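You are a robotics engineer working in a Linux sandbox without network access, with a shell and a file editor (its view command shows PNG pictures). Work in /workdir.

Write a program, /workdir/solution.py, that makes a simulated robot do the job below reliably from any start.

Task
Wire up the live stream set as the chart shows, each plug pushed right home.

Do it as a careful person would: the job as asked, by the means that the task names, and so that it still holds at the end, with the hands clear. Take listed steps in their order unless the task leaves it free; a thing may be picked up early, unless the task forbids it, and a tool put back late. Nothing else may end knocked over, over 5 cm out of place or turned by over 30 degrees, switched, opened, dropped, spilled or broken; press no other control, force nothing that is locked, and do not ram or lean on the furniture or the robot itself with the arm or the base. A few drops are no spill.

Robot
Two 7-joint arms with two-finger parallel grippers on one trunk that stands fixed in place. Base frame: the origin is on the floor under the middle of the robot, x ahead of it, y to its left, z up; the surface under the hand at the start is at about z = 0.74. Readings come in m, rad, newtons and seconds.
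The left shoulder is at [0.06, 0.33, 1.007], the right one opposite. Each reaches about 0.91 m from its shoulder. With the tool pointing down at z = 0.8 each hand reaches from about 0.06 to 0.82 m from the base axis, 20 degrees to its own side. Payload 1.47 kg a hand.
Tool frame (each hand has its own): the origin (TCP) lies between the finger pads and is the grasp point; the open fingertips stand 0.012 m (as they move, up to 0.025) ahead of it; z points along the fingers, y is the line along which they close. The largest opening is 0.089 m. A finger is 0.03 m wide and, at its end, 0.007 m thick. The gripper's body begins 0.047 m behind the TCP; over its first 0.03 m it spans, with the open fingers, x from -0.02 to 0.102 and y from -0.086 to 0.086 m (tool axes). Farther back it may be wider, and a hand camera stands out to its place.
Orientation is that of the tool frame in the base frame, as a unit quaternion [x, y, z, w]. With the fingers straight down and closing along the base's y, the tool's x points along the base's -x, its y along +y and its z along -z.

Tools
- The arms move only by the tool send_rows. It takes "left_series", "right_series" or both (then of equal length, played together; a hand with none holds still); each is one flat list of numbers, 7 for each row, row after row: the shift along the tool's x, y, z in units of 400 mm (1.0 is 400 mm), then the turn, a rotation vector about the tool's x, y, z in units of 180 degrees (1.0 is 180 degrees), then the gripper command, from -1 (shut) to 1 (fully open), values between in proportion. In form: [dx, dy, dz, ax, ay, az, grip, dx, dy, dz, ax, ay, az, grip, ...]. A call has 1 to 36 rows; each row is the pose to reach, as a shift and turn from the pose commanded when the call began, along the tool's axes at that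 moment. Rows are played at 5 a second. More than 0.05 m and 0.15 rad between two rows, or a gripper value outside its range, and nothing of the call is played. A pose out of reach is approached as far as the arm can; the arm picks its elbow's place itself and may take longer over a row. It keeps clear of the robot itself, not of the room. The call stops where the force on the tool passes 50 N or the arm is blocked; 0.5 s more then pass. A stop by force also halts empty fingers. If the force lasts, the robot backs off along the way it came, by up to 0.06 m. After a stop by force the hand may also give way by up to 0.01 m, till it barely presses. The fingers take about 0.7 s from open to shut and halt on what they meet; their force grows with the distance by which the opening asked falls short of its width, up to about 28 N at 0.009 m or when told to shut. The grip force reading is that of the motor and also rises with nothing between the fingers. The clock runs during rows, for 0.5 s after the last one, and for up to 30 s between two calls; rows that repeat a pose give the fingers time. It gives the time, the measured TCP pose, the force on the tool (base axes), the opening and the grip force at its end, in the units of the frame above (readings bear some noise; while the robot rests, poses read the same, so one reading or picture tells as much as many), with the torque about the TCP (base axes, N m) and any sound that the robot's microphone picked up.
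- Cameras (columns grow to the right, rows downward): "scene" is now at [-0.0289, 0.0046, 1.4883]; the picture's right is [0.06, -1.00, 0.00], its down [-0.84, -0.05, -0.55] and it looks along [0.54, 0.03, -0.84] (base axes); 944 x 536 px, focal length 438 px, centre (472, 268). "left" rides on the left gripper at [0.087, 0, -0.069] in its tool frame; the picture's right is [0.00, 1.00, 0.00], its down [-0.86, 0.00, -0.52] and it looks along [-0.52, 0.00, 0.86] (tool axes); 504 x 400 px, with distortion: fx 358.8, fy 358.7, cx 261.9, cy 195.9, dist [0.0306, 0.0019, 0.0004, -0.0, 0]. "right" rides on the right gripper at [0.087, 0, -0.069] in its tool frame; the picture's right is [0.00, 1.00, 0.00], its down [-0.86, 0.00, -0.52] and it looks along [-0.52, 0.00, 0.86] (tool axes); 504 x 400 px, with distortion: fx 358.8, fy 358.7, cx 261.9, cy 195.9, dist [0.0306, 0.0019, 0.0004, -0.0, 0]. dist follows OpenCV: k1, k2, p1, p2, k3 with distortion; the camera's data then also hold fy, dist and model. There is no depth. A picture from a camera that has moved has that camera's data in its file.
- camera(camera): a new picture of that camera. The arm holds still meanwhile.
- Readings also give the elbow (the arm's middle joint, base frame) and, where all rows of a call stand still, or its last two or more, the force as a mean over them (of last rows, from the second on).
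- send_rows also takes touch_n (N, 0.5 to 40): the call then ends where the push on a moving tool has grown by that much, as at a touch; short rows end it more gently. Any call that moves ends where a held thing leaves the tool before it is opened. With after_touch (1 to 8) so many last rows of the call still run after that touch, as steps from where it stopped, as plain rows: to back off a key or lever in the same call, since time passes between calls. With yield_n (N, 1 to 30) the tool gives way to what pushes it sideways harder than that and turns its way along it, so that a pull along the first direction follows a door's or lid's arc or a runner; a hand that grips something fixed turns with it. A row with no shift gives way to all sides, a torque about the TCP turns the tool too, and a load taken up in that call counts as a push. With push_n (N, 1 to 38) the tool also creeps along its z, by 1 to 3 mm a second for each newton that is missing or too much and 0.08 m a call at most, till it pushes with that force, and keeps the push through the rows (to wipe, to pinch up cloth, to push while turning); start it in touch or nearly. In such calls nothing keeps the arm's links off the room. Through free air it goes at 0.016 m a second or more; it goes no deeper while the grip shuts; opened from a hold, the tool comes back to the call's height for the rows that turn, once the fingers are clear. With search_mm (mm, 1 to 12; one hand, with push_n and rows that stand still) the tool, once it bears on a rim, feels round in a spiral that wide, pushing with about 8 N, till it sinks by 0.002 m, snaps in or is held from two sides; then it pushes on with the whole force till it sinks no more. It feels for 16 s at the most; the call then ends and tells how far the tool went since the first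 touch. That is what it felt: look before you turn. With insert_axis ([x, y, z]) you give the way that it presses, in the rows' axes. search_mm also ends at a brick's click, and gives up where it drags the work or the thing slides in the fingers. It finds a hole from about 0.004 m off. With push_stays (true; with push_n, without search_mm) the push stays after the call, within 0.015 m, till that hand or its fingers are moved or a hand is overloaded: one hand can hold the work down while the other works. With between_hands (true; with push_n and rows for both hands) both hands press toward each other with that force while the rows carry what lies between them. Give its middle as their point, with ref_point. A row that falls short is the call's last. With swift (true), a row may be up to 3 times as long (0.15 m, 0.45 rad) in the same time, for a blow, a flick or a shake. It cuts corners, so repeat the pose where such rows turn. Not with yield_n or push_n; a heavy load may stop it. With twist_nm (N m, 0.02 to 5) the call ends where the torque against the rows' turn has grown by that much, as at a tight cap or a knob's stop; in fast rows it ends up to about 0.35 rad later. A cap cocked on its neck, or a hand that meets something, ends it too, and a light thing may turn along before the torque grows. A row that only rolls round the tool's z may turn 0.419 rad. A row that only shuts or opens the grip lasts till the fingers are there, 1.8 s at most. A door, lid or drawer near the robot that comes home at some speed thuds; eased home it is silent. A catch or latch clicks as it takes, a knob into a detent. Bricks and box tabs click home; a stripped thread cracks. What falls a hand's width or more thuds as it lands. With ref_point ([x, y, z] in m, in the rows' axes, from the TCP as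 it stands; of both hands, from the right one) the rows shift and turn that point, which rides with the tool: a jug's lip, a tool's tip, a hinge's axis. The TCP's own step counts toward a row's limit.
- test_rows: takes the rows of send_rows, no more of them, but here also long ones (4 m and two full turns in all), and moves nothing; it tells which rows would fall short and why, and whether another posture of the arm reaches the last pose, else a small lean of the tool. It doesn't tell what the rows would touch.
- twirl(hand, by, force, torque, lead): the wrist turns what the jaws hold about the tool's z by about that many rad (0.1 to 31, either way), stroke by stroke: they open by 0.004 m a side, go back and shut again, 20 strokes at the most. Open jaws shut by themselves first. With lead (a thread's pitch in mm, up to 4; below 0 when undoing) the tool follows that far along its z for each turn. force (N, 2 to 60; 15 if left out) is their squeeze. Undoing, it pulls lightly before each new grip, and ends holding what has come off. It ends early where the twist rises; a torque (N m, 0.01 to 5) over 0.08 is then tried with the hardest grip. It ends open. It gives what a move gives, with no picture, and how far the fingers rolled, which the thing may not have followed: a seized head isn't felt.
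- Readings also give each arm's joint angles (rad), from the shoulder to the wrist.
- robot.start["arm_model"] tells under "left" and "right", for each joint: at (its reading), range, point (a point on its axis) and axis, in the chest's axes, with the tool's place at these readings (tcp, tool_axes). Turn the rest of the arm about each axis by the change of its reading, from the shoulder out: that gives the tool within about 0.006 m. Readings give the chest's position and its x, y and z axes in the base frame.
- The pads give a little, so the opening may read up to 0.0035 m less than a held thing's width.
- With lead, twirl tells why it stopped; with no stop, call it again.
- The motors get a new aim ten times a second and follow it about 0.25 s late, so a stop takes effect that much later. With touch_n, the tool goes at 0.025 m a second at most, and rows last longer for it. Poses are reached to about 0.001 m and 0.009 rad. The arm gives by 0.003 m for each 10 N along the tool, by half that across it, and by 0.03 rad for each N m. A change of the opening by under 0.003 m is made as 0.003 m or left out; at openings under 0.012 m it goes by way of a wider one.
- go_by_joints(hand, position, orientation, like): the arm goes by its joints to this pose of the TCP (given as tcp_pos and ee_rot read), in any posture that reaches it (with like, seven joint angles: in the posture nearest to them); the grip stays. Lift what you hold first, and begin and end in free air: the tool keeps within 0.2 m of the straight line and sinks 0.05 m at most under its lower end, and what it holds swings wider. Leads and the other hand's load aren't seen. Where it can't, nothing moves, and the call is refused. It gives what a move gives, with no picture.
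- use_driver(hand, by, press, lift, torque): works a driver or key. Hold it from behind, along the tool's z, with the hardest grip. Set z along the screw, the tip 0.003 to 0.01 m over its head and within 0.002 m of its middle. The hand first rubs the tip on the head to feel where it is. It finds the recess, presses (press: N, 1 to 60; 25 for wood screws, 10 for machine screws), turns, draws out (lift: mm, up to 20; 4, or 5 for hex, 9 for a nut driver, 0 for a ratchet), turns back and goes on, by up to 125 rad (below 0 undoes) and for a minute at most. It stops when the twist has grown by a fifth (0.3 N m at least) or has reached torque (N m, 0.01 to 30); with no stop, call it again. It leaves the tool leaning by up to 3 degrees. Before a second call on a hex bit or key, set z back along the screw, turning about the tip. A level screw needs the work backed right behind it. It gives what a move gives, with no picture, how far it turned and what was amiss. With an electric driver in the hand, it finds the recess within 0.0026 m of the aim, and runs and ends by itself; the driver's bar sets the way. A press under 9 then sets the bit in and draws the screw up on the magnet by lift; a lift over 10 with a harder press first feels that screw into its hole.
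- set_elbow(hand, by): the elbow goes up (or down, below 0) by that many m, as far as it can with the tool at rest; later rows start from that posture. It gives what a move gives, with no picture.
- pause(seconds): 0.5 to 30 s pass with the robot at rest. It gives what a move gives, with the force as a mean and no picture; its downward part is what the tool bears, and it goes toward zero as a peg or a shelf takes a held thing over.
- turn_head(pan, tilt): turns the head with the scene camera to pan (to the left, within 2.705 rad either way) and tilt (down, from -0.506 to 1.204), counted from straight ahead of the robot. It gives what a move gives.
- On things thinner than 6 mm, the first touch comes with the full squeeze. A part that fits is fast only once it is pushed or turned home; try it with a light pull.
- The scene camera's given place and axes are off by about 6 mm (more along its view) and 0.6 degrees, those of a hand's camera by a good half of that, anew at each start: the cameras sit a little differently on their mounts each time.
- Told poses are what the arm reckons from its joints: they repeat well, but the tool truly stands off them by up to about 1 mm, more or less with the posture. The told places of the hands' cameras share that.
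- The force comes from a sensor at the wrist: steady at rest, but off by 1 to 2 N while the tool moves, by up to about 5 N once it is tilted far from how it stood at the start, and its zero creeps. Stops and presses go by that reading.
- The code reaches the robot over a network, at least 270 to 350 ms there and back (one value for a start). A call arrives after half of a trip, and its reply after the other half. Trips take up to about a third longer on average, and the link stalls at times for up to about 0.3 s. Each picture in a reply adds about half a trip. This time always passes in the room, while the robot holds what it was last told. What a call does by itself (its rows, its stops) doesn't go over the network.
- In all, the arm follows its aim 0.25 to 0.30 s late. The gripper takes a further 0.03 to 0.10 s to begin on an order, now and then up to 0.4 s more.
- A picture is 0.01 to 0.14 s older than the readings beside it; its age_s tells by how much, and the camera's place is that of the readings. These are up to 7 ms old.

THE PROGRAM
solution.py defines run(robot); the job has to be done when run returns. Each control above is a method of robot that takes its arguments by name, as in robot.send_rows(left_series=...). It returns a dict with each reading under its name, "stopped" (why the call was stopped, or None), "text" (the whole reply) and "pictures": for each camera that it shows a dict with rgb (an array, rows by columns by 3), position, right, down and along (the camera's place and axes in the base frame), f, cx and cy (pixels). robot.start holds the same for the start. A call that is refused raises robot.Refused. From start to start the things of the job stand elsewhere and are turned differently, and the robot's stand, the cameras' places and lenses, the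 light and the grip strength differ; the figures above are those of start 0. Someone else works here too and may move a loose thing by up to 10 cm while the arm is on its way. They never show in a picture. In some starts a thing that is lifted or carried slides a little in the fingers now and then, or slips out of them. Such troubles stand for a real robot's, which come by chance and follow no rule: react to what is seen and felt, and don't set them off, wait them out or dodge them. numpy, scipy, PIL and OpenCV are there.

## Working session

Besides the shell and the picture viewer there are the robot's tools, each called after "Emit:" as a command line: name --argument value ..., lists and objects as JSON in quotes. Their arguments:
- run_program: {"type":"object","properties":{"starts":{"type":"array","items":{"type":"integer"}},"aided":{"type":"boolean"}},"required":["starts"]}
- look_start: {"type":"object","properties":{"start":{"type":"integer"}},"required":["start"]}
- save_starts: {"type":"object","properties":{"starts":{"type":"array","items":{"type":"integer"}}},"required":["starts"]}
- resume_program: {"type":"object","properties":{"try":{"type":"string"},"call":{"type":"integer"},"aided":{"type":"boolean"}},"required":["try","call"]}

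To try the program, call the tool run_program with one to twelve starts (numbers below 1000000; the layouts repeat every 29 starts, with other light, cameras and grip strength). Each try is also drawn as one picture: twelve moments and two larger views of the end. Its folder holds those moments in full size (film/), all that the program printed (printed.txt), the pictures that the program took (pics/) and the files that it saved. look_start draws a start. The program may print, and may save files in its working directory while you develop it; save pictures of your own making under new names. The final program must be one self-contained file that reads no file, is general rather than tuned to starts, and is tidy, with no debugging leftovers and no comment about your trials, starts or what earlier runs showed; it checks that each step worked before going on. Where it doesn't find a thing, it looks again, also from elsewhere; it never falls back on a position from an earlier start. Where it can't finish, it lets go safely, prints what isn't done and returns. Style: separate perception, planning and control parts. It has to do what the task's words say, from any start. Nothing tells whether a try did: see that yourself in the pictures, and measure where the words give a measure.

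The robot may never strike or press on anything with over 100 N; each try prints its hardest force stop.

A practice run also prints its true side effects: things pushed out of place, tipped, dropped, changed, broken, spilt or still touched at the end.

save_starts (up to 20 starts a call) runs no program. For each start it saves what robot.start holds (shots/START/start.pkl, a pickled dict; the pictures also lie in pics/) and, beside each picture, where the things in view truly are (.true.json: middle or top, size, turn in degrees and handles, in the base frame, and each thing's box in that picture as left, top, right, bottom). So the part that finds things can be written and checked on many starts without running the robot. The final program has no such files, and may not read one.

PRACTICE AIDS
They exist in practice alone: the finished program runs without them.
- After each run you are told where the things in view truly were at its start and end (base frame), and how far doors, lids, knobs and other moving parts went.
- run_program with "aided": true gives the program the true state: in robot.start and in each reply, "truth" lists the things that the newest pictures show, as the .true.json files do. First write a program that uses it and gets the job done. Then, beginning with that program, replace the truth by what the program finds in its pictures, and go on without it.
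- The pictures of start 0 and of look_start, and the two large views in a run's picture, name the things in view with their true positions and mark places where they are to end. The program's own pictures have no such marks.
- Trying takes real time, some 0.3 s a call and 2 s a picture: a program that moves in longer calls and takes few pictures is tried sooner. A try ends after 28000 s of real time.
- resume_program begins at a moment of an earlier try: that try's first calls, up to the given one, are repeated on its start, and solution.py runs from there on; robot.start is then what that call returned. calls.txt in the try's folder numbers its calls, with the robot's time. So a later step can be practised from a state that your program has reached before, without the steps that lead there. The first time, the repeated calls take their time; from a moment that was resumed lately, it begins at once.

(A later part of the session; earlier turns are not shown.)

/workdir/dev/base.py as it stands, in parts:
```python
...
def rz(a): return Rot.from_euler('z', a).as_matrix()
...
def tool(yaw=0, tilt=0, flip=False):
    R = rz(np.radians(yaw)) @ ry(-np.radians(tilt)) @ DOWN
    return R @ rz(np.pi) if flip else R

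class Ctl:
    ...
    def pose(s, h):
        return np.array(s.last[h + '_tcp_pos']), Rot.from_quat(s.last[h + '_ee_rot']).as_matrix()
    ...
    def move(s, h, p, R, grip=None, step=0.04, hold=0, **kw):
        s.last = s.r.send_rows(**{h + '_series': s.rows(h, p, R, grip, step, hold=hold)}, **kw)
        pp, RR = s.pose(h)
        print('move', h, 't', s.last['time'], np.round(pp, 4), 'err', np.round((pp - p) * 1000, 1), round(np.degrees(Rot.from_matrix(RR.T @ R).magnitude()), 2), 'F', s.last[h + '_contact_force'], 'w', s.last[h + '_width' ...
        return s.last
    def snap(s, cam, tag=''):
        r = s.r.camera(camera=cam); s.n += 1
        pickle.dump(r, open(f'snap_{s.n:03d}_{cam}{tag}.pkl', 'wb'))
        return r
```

```bash
cd /workdir; ls runs/003_start0 runs/003_start0/pics; head -8 runs/003_start0/printed.txt; head -c 600 runs/003_start0/calls.txt; cat > dev/mont.py <<'EOF'
import sys,cv2,numpy as np
def mont(files,out,cols=3,scale=1.0,crop=None,lab=True):
    ims=[]
    for f in files:
        im=cv2.imread(f) if isinstance(f,str) else f
        if crop: im=im[crop[1]:crop[3],crop[0]:crop[2]]
        im=cv2.resize(im,None,fx=scale,fy=scale,interpolation=cv2.INTER_CUBIC if scale>1 else cv2.INTER_AREA)
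        if lab and isinstance(f,str): cv2.putText(im,f.split('/')[-1][:-4],(3,14),0,0.45,(0,0,255),1)
        ims.append(im)
    h=max(i.shape[0] for i in ims); w=max(i.shape[1] for i in ims)
    rows=(len(ims)+cols-1)//cols
    M=np.zeros((rows*h,cols*w,3),np.uint8)
    for k,i in enumerate(ims): M[k//cols*h:k//cols*h+i.shape[0],k%cols*w:k%cols*w+i.shape[1]]=i
    cv2.imwrite(out,M)
if __name__=='__main__':
    mont(sys.argv[4:],sys.argv[1],int(sys.argv[2]),float(sys.argv[3]))
EOF
python3 dev/mont.py v/a.png 3 1 $(ls runs/003_start0/pics/*{left,right}.png | grep -v 000_)
```

```text
runs/003_start0:
calls.txt
film
film.png
pics
printed.txt
snap_001_scene.pkl
snap_002_left.pkl
snap_003_left.pkl
snap_004_left.pkl
snap_005_left.pkl
snap_006_left.pkl
snap_007_left.pkl
snap_008_right.pkl
snap_009_right.pkl
snap_010_right.pkl
snap_011_right.pkl
snap_012_right.pkl
solution.py

runs/003_start0/pics:
000_left.json
000_left.png
000_right.json
000_right.png
000_scene.json
000_scene.png
003_scene.json
003_scene.png
005_left.json
005_left.png
008_left.json
008_left.png
010_left.json
010_left.png
013_left.json
013_left.png
015_left.json
015_left.png
017_left.json
017_left.png
021_right.json
021_right.png
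023_right.json
023_right.png
026_right.json
026_right.png
028_right.json
028_right.png
031_right.json
031_right.png
/workdir/runs/003_start0 ['.link', 'solution.py', 'printed.txt', 'pics']
move left t 2.1 [0.3498 0.3499 1.    ] err [-0.2 -0.1  0. ] 0.23 F [0.0, -0.1, 0.0] w 0.0889 None []
time: 2.1
left_tcp_pos: [0.3498, 0.3499, 1.0]
left_ee_rot: [0.0, 1.0, -0.002, 0.0]
left_contact_force: [0.0, -0.1, 0.0]
left_ft_torque: [0.02, -0.01, 0.01]
left_width: 0.0889
1 2.1 s send_rows
2 4.1 s send_rows
3 4.4 s camera
4 7.2 s send_rows
5 7.5 s camera
6 9.6 s send_rows
7 9.9 s camera
8 12.5 s send_rows
9 12.8 s camera
10 14.8 s send_rows
11 15.1 s camera
12 16.6 s send_rows
13 16.9 s camera
14 19.3 s send_rows
15 19.6 s camera
16 21.8 s send_rows
17 23.9 s send_rows
18 24.1 s camera
19 25.9 s send_rows
20 26.2 s camera
21 28.0 s send_rows
22 28.3 s camera
23 30.3 s send_rows
24 30.6 s camera
25 33.1 s send_rows
26 33.4 s camera
```

View /workdir/v/a.png

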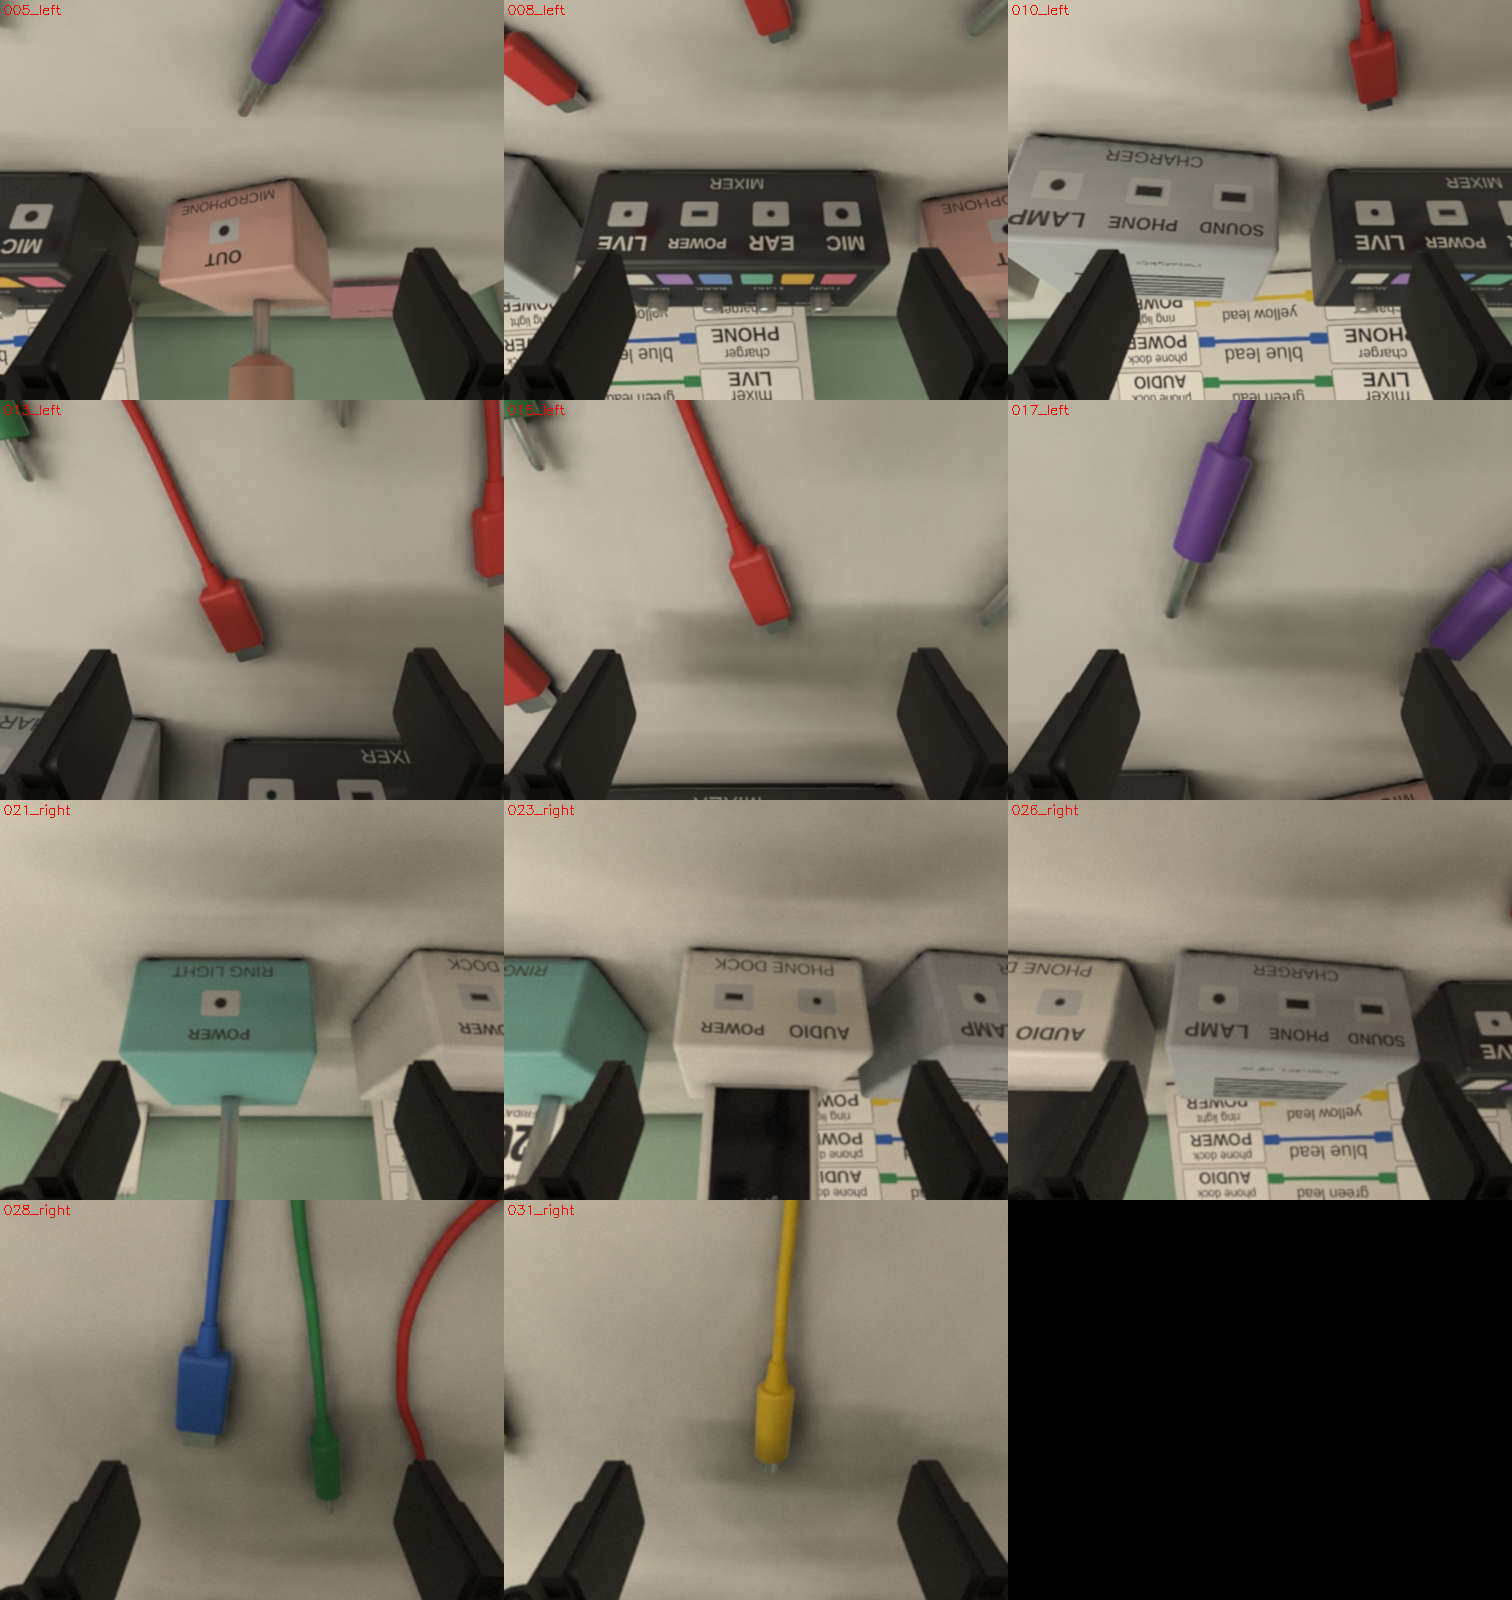

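```bash
cd /workdir; cat > dev/camu.py <<'EOF'
import numpy as np, cv2, json, pickle
def load(path):
    d=json.load(open(path.replace('.png','.json')))
    d['rgb']=cv2.imread(path)[:,:,::-1].copy()
    return d
class Cam:
    def __init__(s,d):
        s.rgb=d['rgb']; s.c=np.array(d['position'],float)
        R=np.array([d['right'],d['down'],d['along']],float).T
        u,_,v=np.linalg.svd(R); s.R=u@v
        s.K=np.array([[d['f'],0,d['cx']],[0,d.get('fy',d['f']),d['cy']],[0,0,1.]]); s.d=np.array(d.get('dist',[0]*5),float)
    def proj(s,P):
        P=np.asarray(P,float); q=(P-s.c)@s.R
        x=q[...,0]/q[...,2]; y=q[...,1]/q[...,2]; r2=x*x+y*y
        k1,k2,p1,p2,k3=s.d; g=1+r2*(k1+r2*(k2+r2*k3))
        xd=x*g+2*p1*x*y+p2*(r2+2*x*x); yd=y*g+p1*(r2+2*y*y)+2*p2*x*y
        return np.stack([s.K[0,0]*xd+s.K[0,2],s.K[1,1]*yd+s.K[1,2]],-1)
    def ray(s,uv):
        n=cv2.undistortPoints(np.array(uv,float).reshape(-1,1,2),s.K,s.d).reshape(-1,2)
        r=np.c_[n,np.ones(len(n))]@s.R.T
        r/=np.linalg.norm(r,axis=1,keepdims=True)
        return r.reshape(np.shape(uv)[:-1]+(3,))
    def onz(s,uv,z):
        r=s.ray(uv); return s.c+r*((z-s.c[2])/r[...,2:3])
    def rect(s,o,ex,ey,w,h,res):
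        a=(np.arange(int(w/res))-int(w/res)/2+.5)*res; b=(np.arange(int(h/res))-int(h/res)/2+.5)*res
        P=np.array(o)+a[None,:,None]*np.array(ex)+b[:,None,None]*np.array(ey)
        m=s.proj(P).astype(np.float32)
        return cv2.remap(s.rgb,m[...,0],m[...,1],cv2.INTER_CUBIC)
def tri(obs):
    A=np.zeros((3,3));b=np.zeros(3)
    for c,uv in obs:
        r=c.ray(np.array(uv,float)); M=np.eye(3)-np.outer(r,r); A+=M;b+=M@c.c
    p=np.linalg.solve(A,b); return p,[np.round(c.proj(p)-uv,1) for c,uv in obs]
EOF
python3 -c "
import sys; sys.path.insert(0,'dev')
from camu import *
P='runs/003_start0/pics/'
C={n:Cam(load(P+n+'.png')) for n in ['005_left','008_left','010_left','013_left','021_right','023_right','026_right','028_right','015_left','017_left','031_right']}
print('LIVE',tri([(C['008_left'],(124,213.5)),(C['010_left'],(366.5,212)),(C['013_left'],(271,394))]))
print('MIC',tri([(C['008_left'],(337.5,213.5)),(C['005_left'],(31,216))]))
print('dockP',tri([(C['021_right'],(480,197)),(C['023_right'],(230,196.5))]))
print('dockA',tri([(C['026_right'],(52,202)),(C['023_right'],(313,200.5))]))
print('lamp',tri([(C['026_right'],(210.5,198.5)),(C['023_right'],(476,198))]))
for n,uv in [('005_left',(224,230.5)),('008_left',(124,213.5)),('008_left',(196,213.5)),('008_left',(266.5,213.5)),('008_left',(337.5,213.5)),('010_left',(49,184)),('010_left',(141,190.5)),('010_left',(225,196.5)),('021_right',(220.5,203))]:
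    print(n,C[n].onz(np.array(uv,float),0.78).round(4))
ims=[C['013_left'].rect([0.533,0.047,0.746],[np.cos(.35),np.sin(.35),0],[np.sin(.35),-np.cos(.35),0],0.1,0.03,0.0002),
C['015_left'].rect([0.497,0.149,0.746],[np.cos(.35),np.sin(.35),0],[np.sin(.35),-np.cos(.35),0],0.1,0.03,0.0002),
C['017_left'].rect([0.479,0.246,0.747],[np.cos(-.42),np.sin(-.42),0],[np.sin(-.42),-np.cos(-.42),0],0.1,0.03,0.0002),
C['028_right'].rect([0.451,-0.024,0.746],[np.cos(.157),np.sin(.157),0],[np.sin(.157),-np.cos(.157),0],0.1,0.03,0.0002),
C['028_right'].rect([0.414,-0.072,0.746],[np.cos(-.157),np.sin(-.157),0],[np.sin(-.157),-np.cos(-.157),0],0.1,0.03,0.0002),
C['031_right'].rect([0.446,-0.309,0.746],[1,-.05,0],[-.05,-1,0],0.1,0.03,0.0002)]
M=np.vstack([np.hstack(ims[:2]),np.hstack(ims[2:4]),np.hstack(ims[4:])])[:,:,::-1].copy()
for x in range(0,1000,50): M[::3,x]=(255,255,255)
cv2.imwrite('v/a.png',M)
"
```

```text
LIVE (array([0.6185944 , 0.06608025, 0.76824786]), [array([-0.1, -1.5]), array([ 0.3, -0.3]), array([-0.2,  2.6])])
MIC (array([0.62120906, 0.1979129 , 0.76844304]), [array([0. , 0.6]), array([ 0. , -0.6])])
dockP (array([ 0.58795664, -0.24887024,  0.76947062]), [array([0. , 0.2]), array([-0. , -0.2])])
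dockA (array([ 0.59407085, -0.20117526,  0.76912282]), [array([ 0. , -0.4]), array([0. , 0.4])])
lamp (array([ 0.59001522, -0.10998945,  0.76928937]), [array([ 0. , -0.1]), array([0. , 0.1])])
005_left [0.6188 0.3176 0.78  ]
008_left [0.5967 0.0757 0.78  ]
008_left [0.5968 0.1149 0.78  ]
008_left [0.5968 0.1535 0.78  ]
008_left [0.5968 0.1923 0.78  ]
010_left [ 0.566  -0.0973  0.78  ]
010_left [ 0.5721 -0.0566  0.78  ]
010_left [ 0.5781 -0.0165  0.78  ]
021_right [ 0.5756 -0.3917  0.78  ]
```

View /workdir/v/a.png

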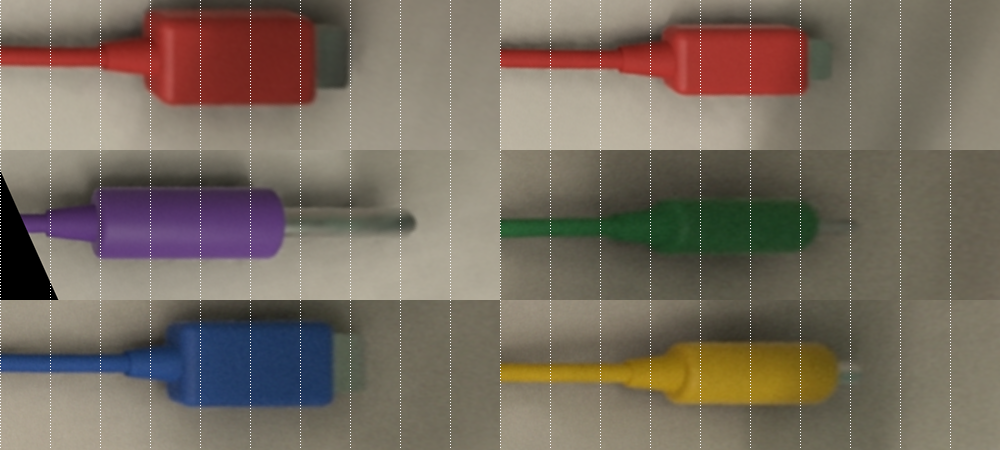

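```bash
cd /workdir; sed -i 's/, list(s.last\[.pictures.\]))/)/' dev/base.py; cat > dev/e2.py <<'EOF'
def g(w): return 2*w/0.089-1
def run(robot):
    c = Ctl(robot)
    c.move('right', [0.35, -0.35, 1.0], tool())
    for w in (0.0,0.015,0.03,0.045):
        c.move('left', [0.45, 0.45, 0.775], tool(), grip=g(w), hold=4)
        c.move('left', [0.45, 0.45, 0.745], tool(), step=0.002, touch_n=3)
        print(c.last['text'][:200] if w==0 else '')
        c.move('left', [0.45, 0.45, 0.775], tool())
    c.move('left', [0.45, 0.45, 0.82], tool(), grip=-1)
    for h,x,y in (('left',0.645,0.325),('left',0.62,0.132),('right',0.595,-0.065),('right',0.59,-0.225),('right',0.598,-0.40)):
        c.move(h, [x-0.045, y, 0.83], tool(), grip=-1)
        c.move(h, [x-0.035, y, 0.795], tool())
        c.move(h, [x, y, 0.795], tool(), step=0.002, touch_n=2)
        p,_=c.pose(h)
        for k in range(1,6):
            q,_=c.pose(h)
            c.move(h, q+[0.0015*k,0,0], tool(), step=0.001,hold=2)
            if abs(c.last[h+'_contact_force'][0])>35: break
        c.move(h, [x-0.045, y, 0.795], tool())
        c.move(h, [x-0.045, y, 0.83], tool())
        if y==0.132: c.move('left', [0.4, 0.4, 0.95], tool())
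EOF
cat dev/base.py dev/e2.py > solution.py
```

```text
(no output)
```

Emit:
run_program --starts '[0]'

```text
start 0: the program ran to its end; ended at 133 s after 65 calls; force stops 0; side effects: none; picture: runs/004_start0/film.png
truly, at the start (base frame, m): purple lead middle [0.385, 0.347, 0.743]; purple plug middle [0.523, 0.345, 0.747], turned -114.0 degrees; purple plug middle [0.479, 0.246, 0.747], turned -114.0 degrees; red lead middle [0.406, 0.059, 0.743]; red plug middle [0.497, 0.149, 0.745], turned -70.0 degrees; red plug middle [0.533, 0.047, 0.745], turned -70.0 degrees; green lead middle [0.324, 0.01, 0.743]; green plug middle [0.433, 0.083, 0.746], turned -80.0 degrees; green plug middle [0.451, -0.024, 0.746], turned -81.0 degrees; blue lead middle [0.291, -0.108, 0.741]; blue plug middle [0.414, -0.072, 0.745], turned -99.0 degrees; blue plug middle [0.398, -0.178, 0.745], turned -99.0 degrees; yellow lead middle [0.326, -0.357, 0.743]; yellow plug middle [0.446, -0.309, 0.746], turned -93.0 degrees; yellow plug middle [0.44, -0.417, 0.746], turned -93.0 degrees; phone dock middle [0.645, -0.233, 0.844], turned -97.0 degrees
truly, at the end (base frame, m): purple lead middle [0.385, 0.347, 0.743]; purple plug middle [0.523, 0.345, 0.747], turned -114.0 degrees; purple plug middle [0.479, 0.246, 0.747], turned -114.0 degrees; red lead middle [0.406, 0.059, 0.743]; red plug middle [0.497, 0.149, 0.745], turned -70.0 degrees; red plug middle [0.533, 0.047, 0.745], turned -70.0 degrees; green lead middle [0.324, 0.01, 0.743]; green plug middle [0.433, 0.083, 0.746], turned -80.0 degrees; green plug middle [0.451, -0.024, 0.746], turned -81.0 degrees; blue lead middle [0.291, -0.108, 0.741]; blue plug middle [0.414, -0.072,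 0.745], turned -99.0 degrees; blue plug middle [0.398, -0.178, 0.745], turned -99.0 degrees; yellow lead middle [0.326, -0.357, 0.743]; yellow plug middle [0.446, -0.309, 0.746], turned -93.0 degrees; yellow plug middle [0.44, -0.417, 0.746], turned -93.0 degrees; ring light middle [0.672, -0.395, 0.929], turned -90.0 degrees
.7947] err [ 5.3 -3.6 -0.3] 0.28 F [0.0, 0.3, 0.2] w 0.0 None
move right t 92.2 [ 0.5492 -0.0639  0.8306] err [-0.8  1.1  0.6] 0.2 F [-0.5, 0.3, 0.3] w 0.0 None
move right t 94.8 [ 0.5467 -0.2248  0.8306] err [1.7 0.2 0.6] 0.53 F [-0.2, 0.2, 0.0] w 0.0 None
move right t 96.7 [ 0.5549 -0.2258  0.7948] err [-0.1 -0.8 -0.2] 0.28 F [0.2, 0.2, -0.1] w 0.0 None
move right t 99.3 [ 0.5694 -0.2257  0.7952] err [-20.6  -0.7   0.2] 0.28 F [-0.6, 0.0, -0.1] w 0.0 stopped in row 9 (right hand): the force on the tool changed by as much as was asked; the commanded pose now lies on the row's line, as far along as the tool got
move right t 100.9 [ 0.5695 -0.2256  0.7952] err [-1.4  0.1  0. ] 0.26 F [-3.0, -0.2, 1.0] w 0.0 None
move right t 103.0 [ 0.5704 -0.2247  0.795 ] err [-2.1  0.9 -0.2] 0.71 F [-9.6, -0.9, 4.4] w 0.0 None
move right t 105.2 [ 0.5743 -0.224   0.7943] err [-0.6  0.7 -0.7] 0.32 F [-8.7, 0.6, 1.8] w 0.0 None
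move right t 107.9 [ 0.5799 -0.2245  0.7946] err [-0.4 -0.5  0.3] 0.34 F [-8.2, 0.5, 1.8] w 0.0 None
move right t 110.7 [ 0.5867 -0.2248  0.7948] err [-0.7 -0.3  0.2] 0.5 F [-10.9, -0.5, 3.4] w 0.0 None
move right t 112.7 [ 0.5497 -0.2246  0.7949] err [ 4.7  0.4 -0.1] 0.67 F [0.0, 0.2, 0.1] w 0.0 None
move right t 113.7 [ 0.5447 -0.2255  0.8293] err [-0.3 -0.5 -0.7] 0.32 F [-0.1, 0.2, -0.8] w 0.0 None
move right t 115.6 [ 0.5539 -0.3993  0.8307] err [0.9 0.7 0.7] 0.16 F [-0.3, 0.1, 0.0] w 0.0 None
move right t 116.6 [ 0.5632 -0.4004  0.7959] err [ 0.2 -0.4  0.9] 0.41 F [0.2, 0.5, 0.3] w 0.0 None
move right t 119.1 [ 0.5746 -0.4009  0.7951] err [-23.4  -0.9   0.1] 0.28 F [-0.1, -0.1, 0.2] w 0.0 stopped in row 8 (right hand): the force on the tool changed by as much as was asked; the commanded pose now lies on the row's line, as far along as the tool got
move right t 120.7 [ 0.5747 -0.4007  0.795 ] err [-1.4  0.2 -0.1] 0.16 F [-5.6, -0.5, 2.4] w 0.0 None
move right t 122.7 [ 0.5746 -0.4007  0.795 ] err [-3.1  0.   0. ] 0.11 F [-8.3, 0.2, 2.4] w 0.0 None
move right t 125.0 [ 0.5785 -0.4002  0.7943] err [-0.6  0.5 -0.7] 0.16 F [-14.8, -0.2, 4.8] w 0.0 None
move right t 127.6 [ 0.5847 -0.4001  0.7948] err [0.2 0.1 0.5] 0.47 F [-11.1, 0.7, 3.8] w 0.0 None
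move right t 130.4 [ 0.5913 -0.3998  0.795 ] err [-0.9  0.3  0.2] 0.26 F [-16.7, 0.2, 6.0] w 0.0 None
move right t 131.4 [ 0.5584 -0.3999  0.7947] err [ 5.4  0.1 -0.3] 0.63 F [-0.6, 0.5, -0.1] w 0.0 None
move right t 132.5 [ 0.553  -0.3998  0.8299] err [ 0.   0.2 -0.1] 0.34 F [0.1, -0.2, -0.1] w 0.0 None
```

```bash
cd /workdir; cut -c1-170 $(ls -d runs/* | tail -1)/printed.txt
```

```text
move right t 1.9 [ 0.3501 -0.3504  0.9997] err [ 0.1 -0.4 -0.3] 0.2 F [-0.1, 0.4, -0.2] w 0.0889 None
move left t 6.0 [0.4497 0.4495 0.7749] err [-0.3 -0.5 -0.1] 0.2 F [-0.1, 0.0, 0.2] w 0.0 None
move left t 8.2 [0.4499 0.45   0.7647] err [-0.1  0.  19.7] 0.16 F [-0.1, 0.1, 0.4] w 0.0 stopped in row 7 (left hand): the force on the tool changed by as much as was as
time: 8.2
left_tcp_pos: [0.4499, 0.45, 0.7647]
left_ee_rot: [0.0, 1.0, 0.001, 0.001]
left_contact_force: [-0.1, 0.1, 0.4]
left_ft_torque: [-0.01, 0.01, 0.0]
left_width: 0.0
left_gripper_force: 22.6
le
move left t 9.2 [0.4498 0.45   0.7744] err [-0.2  0.  -0.6] 0.46 F [-0.2, 0.0, -0.2] w 0.0 None
move left t 11.1 [0.4503 0.4503 0.7755] err [0.3 0.3 0.5] 0.11 F [-0.1, 0.0, 0.1] w 0.0147 None
move left t 13.3 [0.4499 0.4504 0.7656] err [-0.1  0.4 20.6] 0.11 F [-0.1, 0.0, 0.2] w 0.0147 stopped in row 7 (left hand): the force on the tool changed by as much as wa

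move left t 14.4 [0.4499 0.45   0.7745] err [-0.1  0.  -0.5] 0.11 F [0.2, 0.3, 0.2] w 0.0147 None
move left t 16.2 [0.4501 0.45   0.7747] err [ 0.1  0.  -0.3] 0.11 F [-0.1, -0.1, -0.1] w 0.0299 None
move left t 18.5 [0.4505 0.4495 0.7653] err [ 0.5 -0.5 20.3] 0.0 F [-0.1, 0.2, 0.0] w 0.0299 stopped in row 7 (left hand): the force on the tool changed by as much as was

move left t 19.7 [0.4495 0.4496 0.7744] err [-0.5 -0.4 -0.6] 0.11 F [-0.1, 0.0, 0.1] w 0.0299 None
move left t 21.6 [0.4505 0.4508 0.7757] err [0.5 0.8 0.7] 0.11 F [-0.2, 0.1, 0.0] w 0.0449 None
move left t 24.0 [0.4503 0.4507 0.7638] err [ 0.3  0.7 18.8] 0.11 F [-0.1, 0.2, 0.7] w 0.0449 stopped in row 8 (left hand): the force on the tool changed by as much as wa

move left t 25.0 [0.4496 0.4497 0.7748] err [-0.4 -0.3 -0.2] 0.46 F [0.0, -0.2, -0.1] w 0.0449 None
move left t 26.8 [0.4499 0.4501 0.8198] err [-0.1  0.1 -0.2] 0.11 F [-0.2, 0.1, -0.1] w 0.0 None
move left t 29.4 [0.6003 0.3263 0.8308] err [0.3 1.3 0.8] 0.11 F [-0.1, 0.0, 0.0] w 0.0 None
move left t 31.2 [0.6103 0.3243 0.7946] err [ 0.3 -0.7 -0.4] 0.0 F [-0.1, 0.0, -0.1] w 0.0 None
move left t 33.7 [0.6229 0.3234 0.7949] err [-22.1  -1.6  -0.1] 0.0 F [-0.3, 0.0, 0.0] w 0.0 stopped in row 9 (left hand): the force on the tool changed by as much as was
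move left t 35.4 [0.623  0.3233 0.795 ] err [-1.4 -0.1  0.1] 0.11 F [-3.1, 0.0, 0.9] w 0.0 None
move left t 37.4 [0.6232 0.3232 0.795 ] err [-2.8 -0.1  0. ] 0.58 F [-10.9, 0.3, 3.7] w 0.0 None
move left t 39.6 [0.6288 0.3222 0.795 ] err [ 1.1 -1.   0. ] 0.16 F [-9.3, -1.3, 2.9] w 0.0 None
move left t 42.3 [0.6332 0.3223 0.7953] err [-1.6  0.1  0.3] 0.26 F [-12.8, -0.6, 4.5] w 0.0 None
move left t 45.1 [0.6416 0.3221 0.795 ] err [ 0.9 -0.2 -0.3] 0.23 F [-10.5, -1.3, 3.3] w 0.0 None
move left t 46.3 [0.6037 0.3263 0.7948] err [ 3.7  1.3 -0.2] 0.98 F [-0.4, 0.2, 0.1] w 0.0 None
move left t 47.4 [0.6    0.3265 0.8296] err [ 0.   1.5 -0.4] 0.11 F [-0.1, 0.2, -0.3] w 0.0 None
move left t 49.2 [0.5762 0.1318 0.8306] err [ 1.2 -0.2  0.6] 0.16 F [0.2, 0.3, -0.2] w 0.0 None
move left t 51.0 [0.5844 0.1309 0.7955] err [-0.6 -1.1  0.5] 0.5 F [-0.1, 0.1, 0.0] w 0.0 None
move left t 54.3 [0.6041 0.1303 0.7961] err [-15.9  -1.7   1.1] 0.26 F [-0.6, 0.2, 0.2] w 0.0 stopped in row 12 (left hand): the force on the tool changed by as much as w
move left t 55.9 [0.6042 0.1301 0.7962] err [-1.4 -0.2  0.1] 0.2 F [-3.3, 1.0, 1.0] w 0.0 None
move left t 57.9 [0.6042 0.1302 0.7962] err [-3.   0.1  0. ] 0.26 F [-10.7, 3.0, 3.8] w 0.0 None
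move left t 60.1 [0.6081 0.1289 0.7954] err [-0.6 -1.3 -0.8] 0.28 F [-12.0, 0.5, 3.7] w 0.0 None
move left t 62.8 [0.6136 0.1286 0.7949] err [-0.5 -0.3 -0.5] 0.16 F [-10.8, -0.1, 2.1] w 0.0 None
move left t 65.6 [0.6221 0.1285 0.7951] err [ 1.  -0.1  0.2] 0.26 F [-8.3, -1.0, 1.2] w 0.0 None
move left t 67.0 [0.5793 0.1348 0.7948] err [ 4.3  2.8 -0.2] 0.43 F [-0.3, 0.1, -0.1] w 0.0 None
move left t 68.8 [0.5755 0.1322 0.83  ] err [0.5 0.2 0. ] 0.38 F [-0.1, -0.1, -0.1] w 0.0 None
move left t 71.5 [0.3986 0.3993 0.9491] err [-1.4 -0.7 -0.9] 0.28 F [-0.5, 0.2, 0.1] w 0.0 None
move right t 74.3 [ 0.5502 -0.0652  0.8304] err [ 0.2 -0.2  0.4] 0.2 F [0.1, 0.1, 0.2] w 0.0 None
move right t 75.5 [ 0.5596 -0.065   0.7942] err [-0.4  0.  -0.8] 0.11 F [0.3, -0.1, -0.4] w 0.0 None
move right t 78.4 [ 0.5759 -0.0641  0.7947] err [-19.1   0.9  -0.3] 0.11 F [-0.6, 0.1, 0.4] w 0.0 stopped in row 11 (right hand): the force on the tool changed by as much
move right t 80.1 [ 0.5759 -0.064   0.7946] err [-1.5  0.1 -0.1] 0.34 F [-2.9, -0.4, 0.7] w 0.0 None
move right t 82.1 [ 0.5759 -0.0639  0.7946] err [-3.   0.1  0. ] 0.16 F [-9.6, -1.7, 2.7] w 0.0 None
move right t 84.3 [ 0.5805 -0.0619  0.7951] err [0.1 2.  0.5] 0.26 F [-7.7, 1.5, 1.7] w 0.0 None
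move right t 87.0 [ 0.5855 -0.0614  0.7953] err [-1.   0.5  0.2] 0.2 F [-9.6, 0.9, 2.7] w 0.0 None
move right t 89.8 [ 0.593  -0.0617  0.7947] err [ 0.  -0.3 -0.6] 0.2 F [-9.4, 0.9, 2.4] w 0.0 None
move right t 91.0 [ 0.5553 -0.0686  0.7947] err [ 5.3 -3.6 -0.3] 0.28 F [0.0, 0.3, 0.2] w 0.0 None
move right t 92.2 [ 0.5492 -0.0639  0.8306] err [-0.8  1.1  0.6] 0.2 F [-0.5, 0.3, 0.3] w 0.0 None
move right t 94.8 [ 0.5467 -0.2248  0.8306] err [1.7 0.2 0.6] 0.53 F [-0.2, 0.2, 0.0] w 0.0 None
move right t 96.7 [ 0.5549 -0.2258  0.7948] err [-0.1 -0.8 -0.2] 0.28 F [0.2, 0.2, -0.1] w 0.0 None
move right t 99.3 [ 0.5694 -0.2257  0.7952] err [-20.6  -0.7   0.2] 0.28 F [-0.6, 0.0, -0.1] w 0.0 stopped in row 9 (right hand): the force on the tool changed by as much
move right t 100.9 [ 0.5695 -0.2256  0.7952] err [-1.4  0.1  0. ] 0.26 F [-3.0, -0.2, 1.0] w 0.0 None
move right t 103.0 [ 0.5704 -0.2247  0.795 ] err [-2.1  0.9 -0.2] 0.71 F [-9.6, -0.9, 4.4] w 0.0 None
move right t 105.2 [ 0.5743 -0.224   0.7943] err [-0.6  0.7 -0.7] 0.32 F [-8.7, 0.6, 1.8] w 0.0 None
move right t 107.9 [ 0.5799 -0.2245  0.7946] err [-0.4 -0.5  0.3] 0.34 F [-8.2, 0.5, 1.8] w 0.0 None
move right t 110.7 [ 0.5867 -0.2248  0.7948] err [-0.7 -0.3  0.2] 0.5 F [-10.9, -0.5, 3.4] w 0.0 None
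move right t 112.7 [ 0.5497 -0.2246  0.7949] err [ 4.7  0.4 -0.1] 0.67 F [0.0, 0.2, 0.1] w 0.0 None
move right t 113.7 [ 0.5447 -0.2255  0.8293] err [-0.3 -0.5 -0.7] 0.32 F [-0.1, 0.2, -0.8] w 0.0 None
move right t 115.6 [ 0.5539 -0.3993  0.8307] err [0.9 0.7 0.7] 0.16 F [-0.3, 0.1, 0.0] w 0.0 None
move right t 116.6 [ 0.5632 -0.4004  0.7959] err [ 0.2 -0.4  0.9] 0.41 F [0.2, 0.5, 0.3] w 0.0 None
move right t 119.1 [ 0.5746 -0.4009  0.7951] err [-23.4  -0.9   0.1] 0.28 F [-0.1, -0.1, 0.2] w 0.0 stopped in row 8 (right hand): the force on the tool changed by as muc
move right t 120.7 [ 0.5747 -0.4007  0.795 ] err [-1.4  0.2 -0.1] 0.16 F [-5.6, -0.5, 2.4] w 0.0 None
move right t 122.7 [ 0.5746 -0.4007  0.795 ] err [-3.1  0.   0. ] 0.11 F [-8.3, 0.2, 2.4] w 0.0 None
move right t 125.0 [ 0.5785 -0.4002  0.7943] err [-0.6  0.5 -0.7] 0.16 F [-14.8, -0.2, 4.8] w 0.0 None
move right t 127.6 [ 0.5847 -0.4001  0.7948] err [0.2 0.1 0.5] 0.47 F [-11.1, 0.7, 3.8] w 0.0 None
move right t 130.4 [ 0.5913 -0.3998  0.795 ] err [-0.9  0.3  0.2] 0.26 F [-16.7, 0.2, 6.0] w 0.0 None
move right t 131.4 [ 0.5584 -0.3999  0.7947] err [ 5.4  0.1 -0.3] 0.63 F [-0.6, 0.5, -0.1] w 0.0 None
move right t 132.5 [ 0.553  -0.3998  0.8299] err [ 0.   0.2 -0.1] 0.34 F [0.1, -0.2, -0.1] w 0.0 None
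```

```bash
cd /workdir; python3 - <<'EOF'
s=open('dev/base.py').read()
s=s.replace("DOWN =","LOG=open('log.txt','w')\nnp.set_printoptions(suppress=True,linewidth=200)\ndef print(*a):\n    LOG.write(' '.join(str(x) for x in a)+'\\n'); LOG.flush()\nDOWN =",1)
s=s.replace("s.last['stopped'])","(s.last['stopped'] or '')[:260])")
open('dev/base.py','w').write(s)
EOF
cat > dev/e3.py <<'EOF'
def g(w): return 2*w/0.089-1
def u(a): return np.array([np.cos(np.radians(a)),np.sin(np.radians(a)),0])
def job(c,h,cen,yaw,total,pin,sock,syaw):
    print('---',cen)
    gp=np.array(cen)+u(yaw)*(total/2-pin-0.018); gp[2]=0.7665; dz=gp[2]-cen[2]
    c.move(h,gp+[0,0,0.05],tool(yaw),grip=g(0.04))
    c.move(h,gp,tool(yaw),step=0.015,hold=1)
    c.move(h,gp,tool(yaw),grip=-1,hold=3)
    c.move(h,gp+[0,0,0.04],tool(yaw),step=0.015)
    home=np.array(sock)-u(syaw)*0.018+[0,0,dz]
    c.move(h,home-u(syaw)*(pin+0.025),tool(syaw),step=0.015,hold=1)
    c.snap(h)
    c.move(h,home-u(syaw)*(pin+0.004),tool(syaw),step=0.01,hold=1)
    c.snap(h)
    c.last=c.r.send_rows(**{h+'_series':[0,0,0,0,0,0,-1]*3},push_n=9,search_mm=4,insert_axis=[-1,0,0])
    print([ (k,v) for k,v in c.last.items() if not k.startswith(('left','right','chest','head','text','pict'))])
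    p,R=c.pose(h); print('rel',np.round(rz(np.radians(syaw)).T@(p-home)*1000,1),c.last[h+'_contact_force'])
    c.snap(h)
    for k in range(1,5):
        c.move(h,c.pose(h)[0]+u(syaw)*0.0015*k,tool(syaw),step=0.001,hold=2)
        p,R=c.pose(h); print('rel',np.round(rz(np.radians(syaw)).T@(p-home)*1000,1))
        if p@u(syaw)-home@u(syaw)>0.002: break
    c.snap(h)
    p,R=c.pose(h)
    c.move(h,p,R,grip=g(0.03),hold=2)
    c.move(h,p+[-0.01,0,0.05],tool(syaw,15))
    c.snap(h)
def run(robot):
    c = Ctl(robot)
    job(c,'left',[0.497,0.149,0.745],20,0.044,0.0065,[0.6195,0.110,0.769],-1.1)
    job(c,'left',[0.479,0.246,0.7475],-24,0.076,0.030,[0.6212,0.1979,0.769],-1.1)
    c.move('left',[0.4,0.35,0.95],tool())
    job(c,'right',[0.451,-0.024,0.746],9,0.052,0.014,[0.594,-0.2012,0.769],-7)
    job(c,'right',[0.446,-0.309,0.7465],-3,0.050,0.0095,[0.590,-0.110,0.769],-8.5)
    job(c,'right',[0.414,-0.072,0.745],-9,0.051,0.012,[0.5968,-0.0645,0.769],-8.5)
EOF
cat dev/base.py dev/e3.py > solution.py
```

```text
(no output)
```

Emit:
run_program --starts '[0]'

```text
start 0: the program ran to its end; ended at 185 s after 86 calls; force stops 0; side effects: none; picture: runs/005_start0/film.png
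truly, at the start (base frame, m): purple lead middle [0.385, 0.347, 0.743]; purple plug middle [0.523, 0.345, 0.747], turned -114.0 degrees; purple plug middle [0.479, 0.246, 0.747], turned -114.0 degrees; red lead middle [0.406, 0.059, 0.743]; red plug middle [0.497, 0.149, 0.745], turned -70.0 degrees; red plug middle [0.533, 0.047, 0.745], turned -70.0 degrees; green lead middle [0.324, 0.01, 0.743]; green plug middle [0.433, 0.083, 0.746], turned -80.0 degrees; green plug middle [0.451, -0.024, 0.746], turned -81.0 degrees; blue lead middle [0.291, -0.108, 0.741]; blue plug middle [0.414, -0.072, 0.745], turned -99.0 degrees; blue plug middle [0.398, -0.178, 0.745], turned -99.0 degrees; yellow lead middle [0.326, -0.357, 0.743]; yellow plug middle [0.446, -0.309, 0.746], turned -93.0 degrees; yellow plug middle [0.44, -0.417, 0.746], turned -93.0 degrees; phone dock middle [0.645, -0.233, 0.844], turned -97.0 degrees
truly, at the end (base frame, m): purple lead middle [0.449, 0.243, 0.743]; purple plug middle [0.531, 0.35, 0.748], turned -73.0 degrees; purple plug middle [0.606, 0.204, 0.748], turned -86.0 degrees; red lead middle [0.454, 0.082, 0.744]; red plug middle [0.598, 0.108, 0.745], turned -95.0 degrees; red plug middle [0.533, 0.047, 0.745], turned -70.0 degrees; green lead middle [0.431, -0.104, 0.75]; green plug middle [0.427, 0.086, 0.746], turned -9.0 degrees; green plug middle [0.582, -0.198, 0.774], turned -99.0 degrees; blue lead middle [0.407, -0.067, 0.743]; blue plug middle [0.59, -0.058, 0.745], turned -95.0 degrees; blue plug middle [0.399, -0.18, 0.745], turned -109.0 degrees; yellow lead middle [0.431, -0.2, 0.745]; yellow plug middle [0.58, -0.105, 0.747], turned -74.0 degrees; yellow plug middle [0.442, -0.378, 0.747], turned -163.0 degrees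; charger middle [0.676, -0.077, 0.773], turned -94.0 degrees
```

```bash
cd /workdir; D=$(ls -d runs/* | tail -1); grep -A9 -B1 "^\[(" $D/log.txt | cut -c1-420;  python3 dev/mont.py v/a.png 5 1 $(ls $D/pics/*{left,right}.png | grep -v 000_); python3 -c "
import sys,glob; sys.path.insert(0,'dev')
from mont import *
mont(sorted(f for f in glob.glob('$D/pics/*.png') if '000_' not in f),'v/a.png',5,1.3,(142,200,382,400))"
```

```text
move left t 11.7 [0.5912 0.1106 0.7899] err [ 0.2  0.1 -0.6] 0.36 F [-0.3, 0.1, -0.3] w 0.0141 
[('stopped', None), ('time', 29.8), ('the left tool went since the first touch', [0.0033, -0.0041, -0.0004])]
rel [-3.4 -4.4 -1.3] [-9.6, 0.1, 2.5]
move left t 31.9 [0.5979 0.1064 0.7884] err [-1.6  0.4 -0.8] 0.49 F [-11.5, 0.9, 3.4] w 0.0141 
rel [-3.5 -4.  -2.1]
move left t 33.7 [0.6018 0.1058 0.7873] err [ 0.9 -0.5 -1.1] 0.54 F [-8.7, -0.7, 0.6] w 0.0141 
rel [ 0.4 -4.5 -3.2]
move left t 36.0 [0.606  0.1053 0.7878] err [-0.3 -0.4  0.5] 0.38 F [-9.7, -0.5, 1.4] w 0.0141 
rel [ 4.6 -5.  -2.7]
move left t 38.5 [0.606  0.1053 0.7878] err [0. 0. 0.] 0.0 F [-0.1, -0.1, 0.1] w 0.0299 
move left t 40.0 [0.5998 0.1084 0.8395] err [3.8 3.1 1.7] 0.88 F [-0.4, 0.3, -0.4] w 0.0299 
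--
move left t 51.9 [0.57   0.1995 0.7882] err [0.8 0.6 0.2] 0.46 F [-0.2, 0.0, -0.1] w 0.0147 
[('stopped', 'stopped in row 3 (left hand): it sank and bears again, or is held from two sides; the commanded pose is now the measured one'), ('time', 56.5), ('the left tool went since the first touch', [0.0061, 0.0004, 0.0]), ('stopped in row 3 (left hand)', 'it sank and bears again, or is held from two sides; the commanded pose is now the measured one')]
rel [-16.    0.6  -0.2] [0.0, -0.1, -0.2]
move left t 58.6 [0.5882 0.1991 0.788 ] err [-0.5 -0.1  0.2] 0.42 F [-0.1, -0.2, -0.1] w 0.0147 
rel [-15.    0.6   0. ]
move left t 60.4 [0.5887 0.1989 0.7875] err [-2.5 -0.1 -0.5] 0.18 F [-6.5, 0.5, 1.0] w 0.0147 
rel [-14.5   0.4  -0.5]
move left t 62.6 [0.5921 0.1981 0.7875] err [-1.1 -0.7  0. ] 0.46 F [-8.2, 1.5, 1.7] w 0.0147 
rel [-11.1  -0.4  -0.5]
move left t 65.1 [0.6028 0.1985 0.7895] err [4.7 0.5 2. ] 0.81 F [-0.8, 0.6, 3.0] w 0.0147 
rel [-0.4  0.2  1.5]
--
move right t 85.8 [ 0.5565 -0.1968  0.788 ] err [-1.8  0.  -1.5] 0.56 F [-5.8, 0.7, 1.7] w 0.0121 
[('stopped', 'stopped in row 3 (right hand): it sank and bears again, or is held from two sides; the commanded pose is now the measured one'), ('time', 95.2), ('the right tool went since the first touch', [0.01, -0.0019, 0.0066]), ('stopped in row 3 (right hand)', 'it sank and bears again, or is held from two sides; the commanded pose is now the measured one')]
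rel [-9.6 -0.9  5.1] [0.4, 0.1, -0.5]
move right t 97.3 [ 0.5666 -0.1984  0.7947] err [-1.4  0.5  0.1] 0.48 F [-2.6, 0.5, 1.4] w 0.0121 
rel [-9.5 -0.6  5.2]
move right t 99.1 [ 0.5668 -0.198   0.7945] err [-2.8  0.8 -0.2] 0.5 F [-9.1, 0.6, 4.2] w 0.0121 
rel [-9.4 -0.1  5. ]
move right t 101.4 [ 0.5678 -0.1981  0.7942] err [-3.5  0.4 -0.3] 0.32 F [-15.9, 0.5, 7.0] w 0.0121 
rel [-8.4 -0.1  4.7]
move right t 104.1 [ 0.5768 -0.1986  0.7934] err [ 3.   0.2 -0.8] 0.52 F [-9.6, 2.6, 2.5] w 0.0121 
rel [0.6 0.5 3.9]
--
move right t 121.7 [ 0.5583 -0.1044  0.7881] err [-0.5  0.9 -0.9] 0.44 F [-1.9, 0.7, -0.3] w 0.0128 
[('stopped', None), ('time', 139.6), ('the right tool went since the first touch', [0.0127, 0.0026, -0.0012])]
rel [-1.8  5.2 -2.1] [-5.6, -0.2, -1.8]
move right t 141.6 [ 0.5711 -0.1021  0.7868] err [-1.6  0.  -0.1] 0.39 F [-8.2, -1.2, -1.7] w 0.0128 
rel [-1.9  5.  -2.2]
move right t 143.5 [ 0.5737 -0.1017  0.7878] err [-0.4  0.8  1. ] 0.28 F [-9.9, -1.1, 1.0] w 0.0128 
rel [ 0.7  5.8 -1.2]
move right t 145.7 [ 0.5782 -0.1017  0.7887] err [0.  0.7 0.9] 0.35 F [-9.1, 0.5, 1.0] w 0.0128 
rel [ 5.1  6.5 -0.3]
move right t 148.6 [ 0.5782 -0.102   0.789 ] err [ 0.  -0.3  0.3] 0.0 F [0.1, 0.6, 0.0] w 0.0304 
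move right t 149.8 [ 0.5722 -0.1025  0.8391] err [ 4.  -0.8  0.4] 0.46 F [-0.3, -0.1, -0.3] w 0.0304 
--
move right t 162.2 [ 0.5628 -0.0593  0.7902] err [-0.4  0.2 -0.3] 0.17 F [-0.1, 0.2, 0.1] w 0.018 
[('stopped', 'stopped in row 3 (right hand): it sank and bears again, or is held from two sides; the commanded pose is now the measured one'), ('time', 179.1), ('the right tool went since the first touch', [0.012, 0.0045, -0.001]), ('stopped in row 3 (right hand)', 'it sank and bears again, or is held from two sides; the commanded pose is now the measured one')]
rel [ 7.7  6.8 -2.3] [-0.1, 0.0, 0.3]
move right t 181.3 [ 0.5872 -0.0558  0.7872] err [-1.9  0.6 -1. ] 0.17 F [-3.8, 0.9, -0.4] w 0.018 
rel [ 7.2  7.2 -3.3]
move right t 183.3 [ 0.589  -0.0568  0.7882] err [ 1.8 -1.   1. ] 0.0 F [-0.3, 0.7, 0.0] w 0.0299 
move right t 184.8 [ 0.5773 -0.0555  0.8371] err [ 0.1  0.3 -0.1] 0.27 F [-0.1, 0.1, 0.2] w 0.0299 
```

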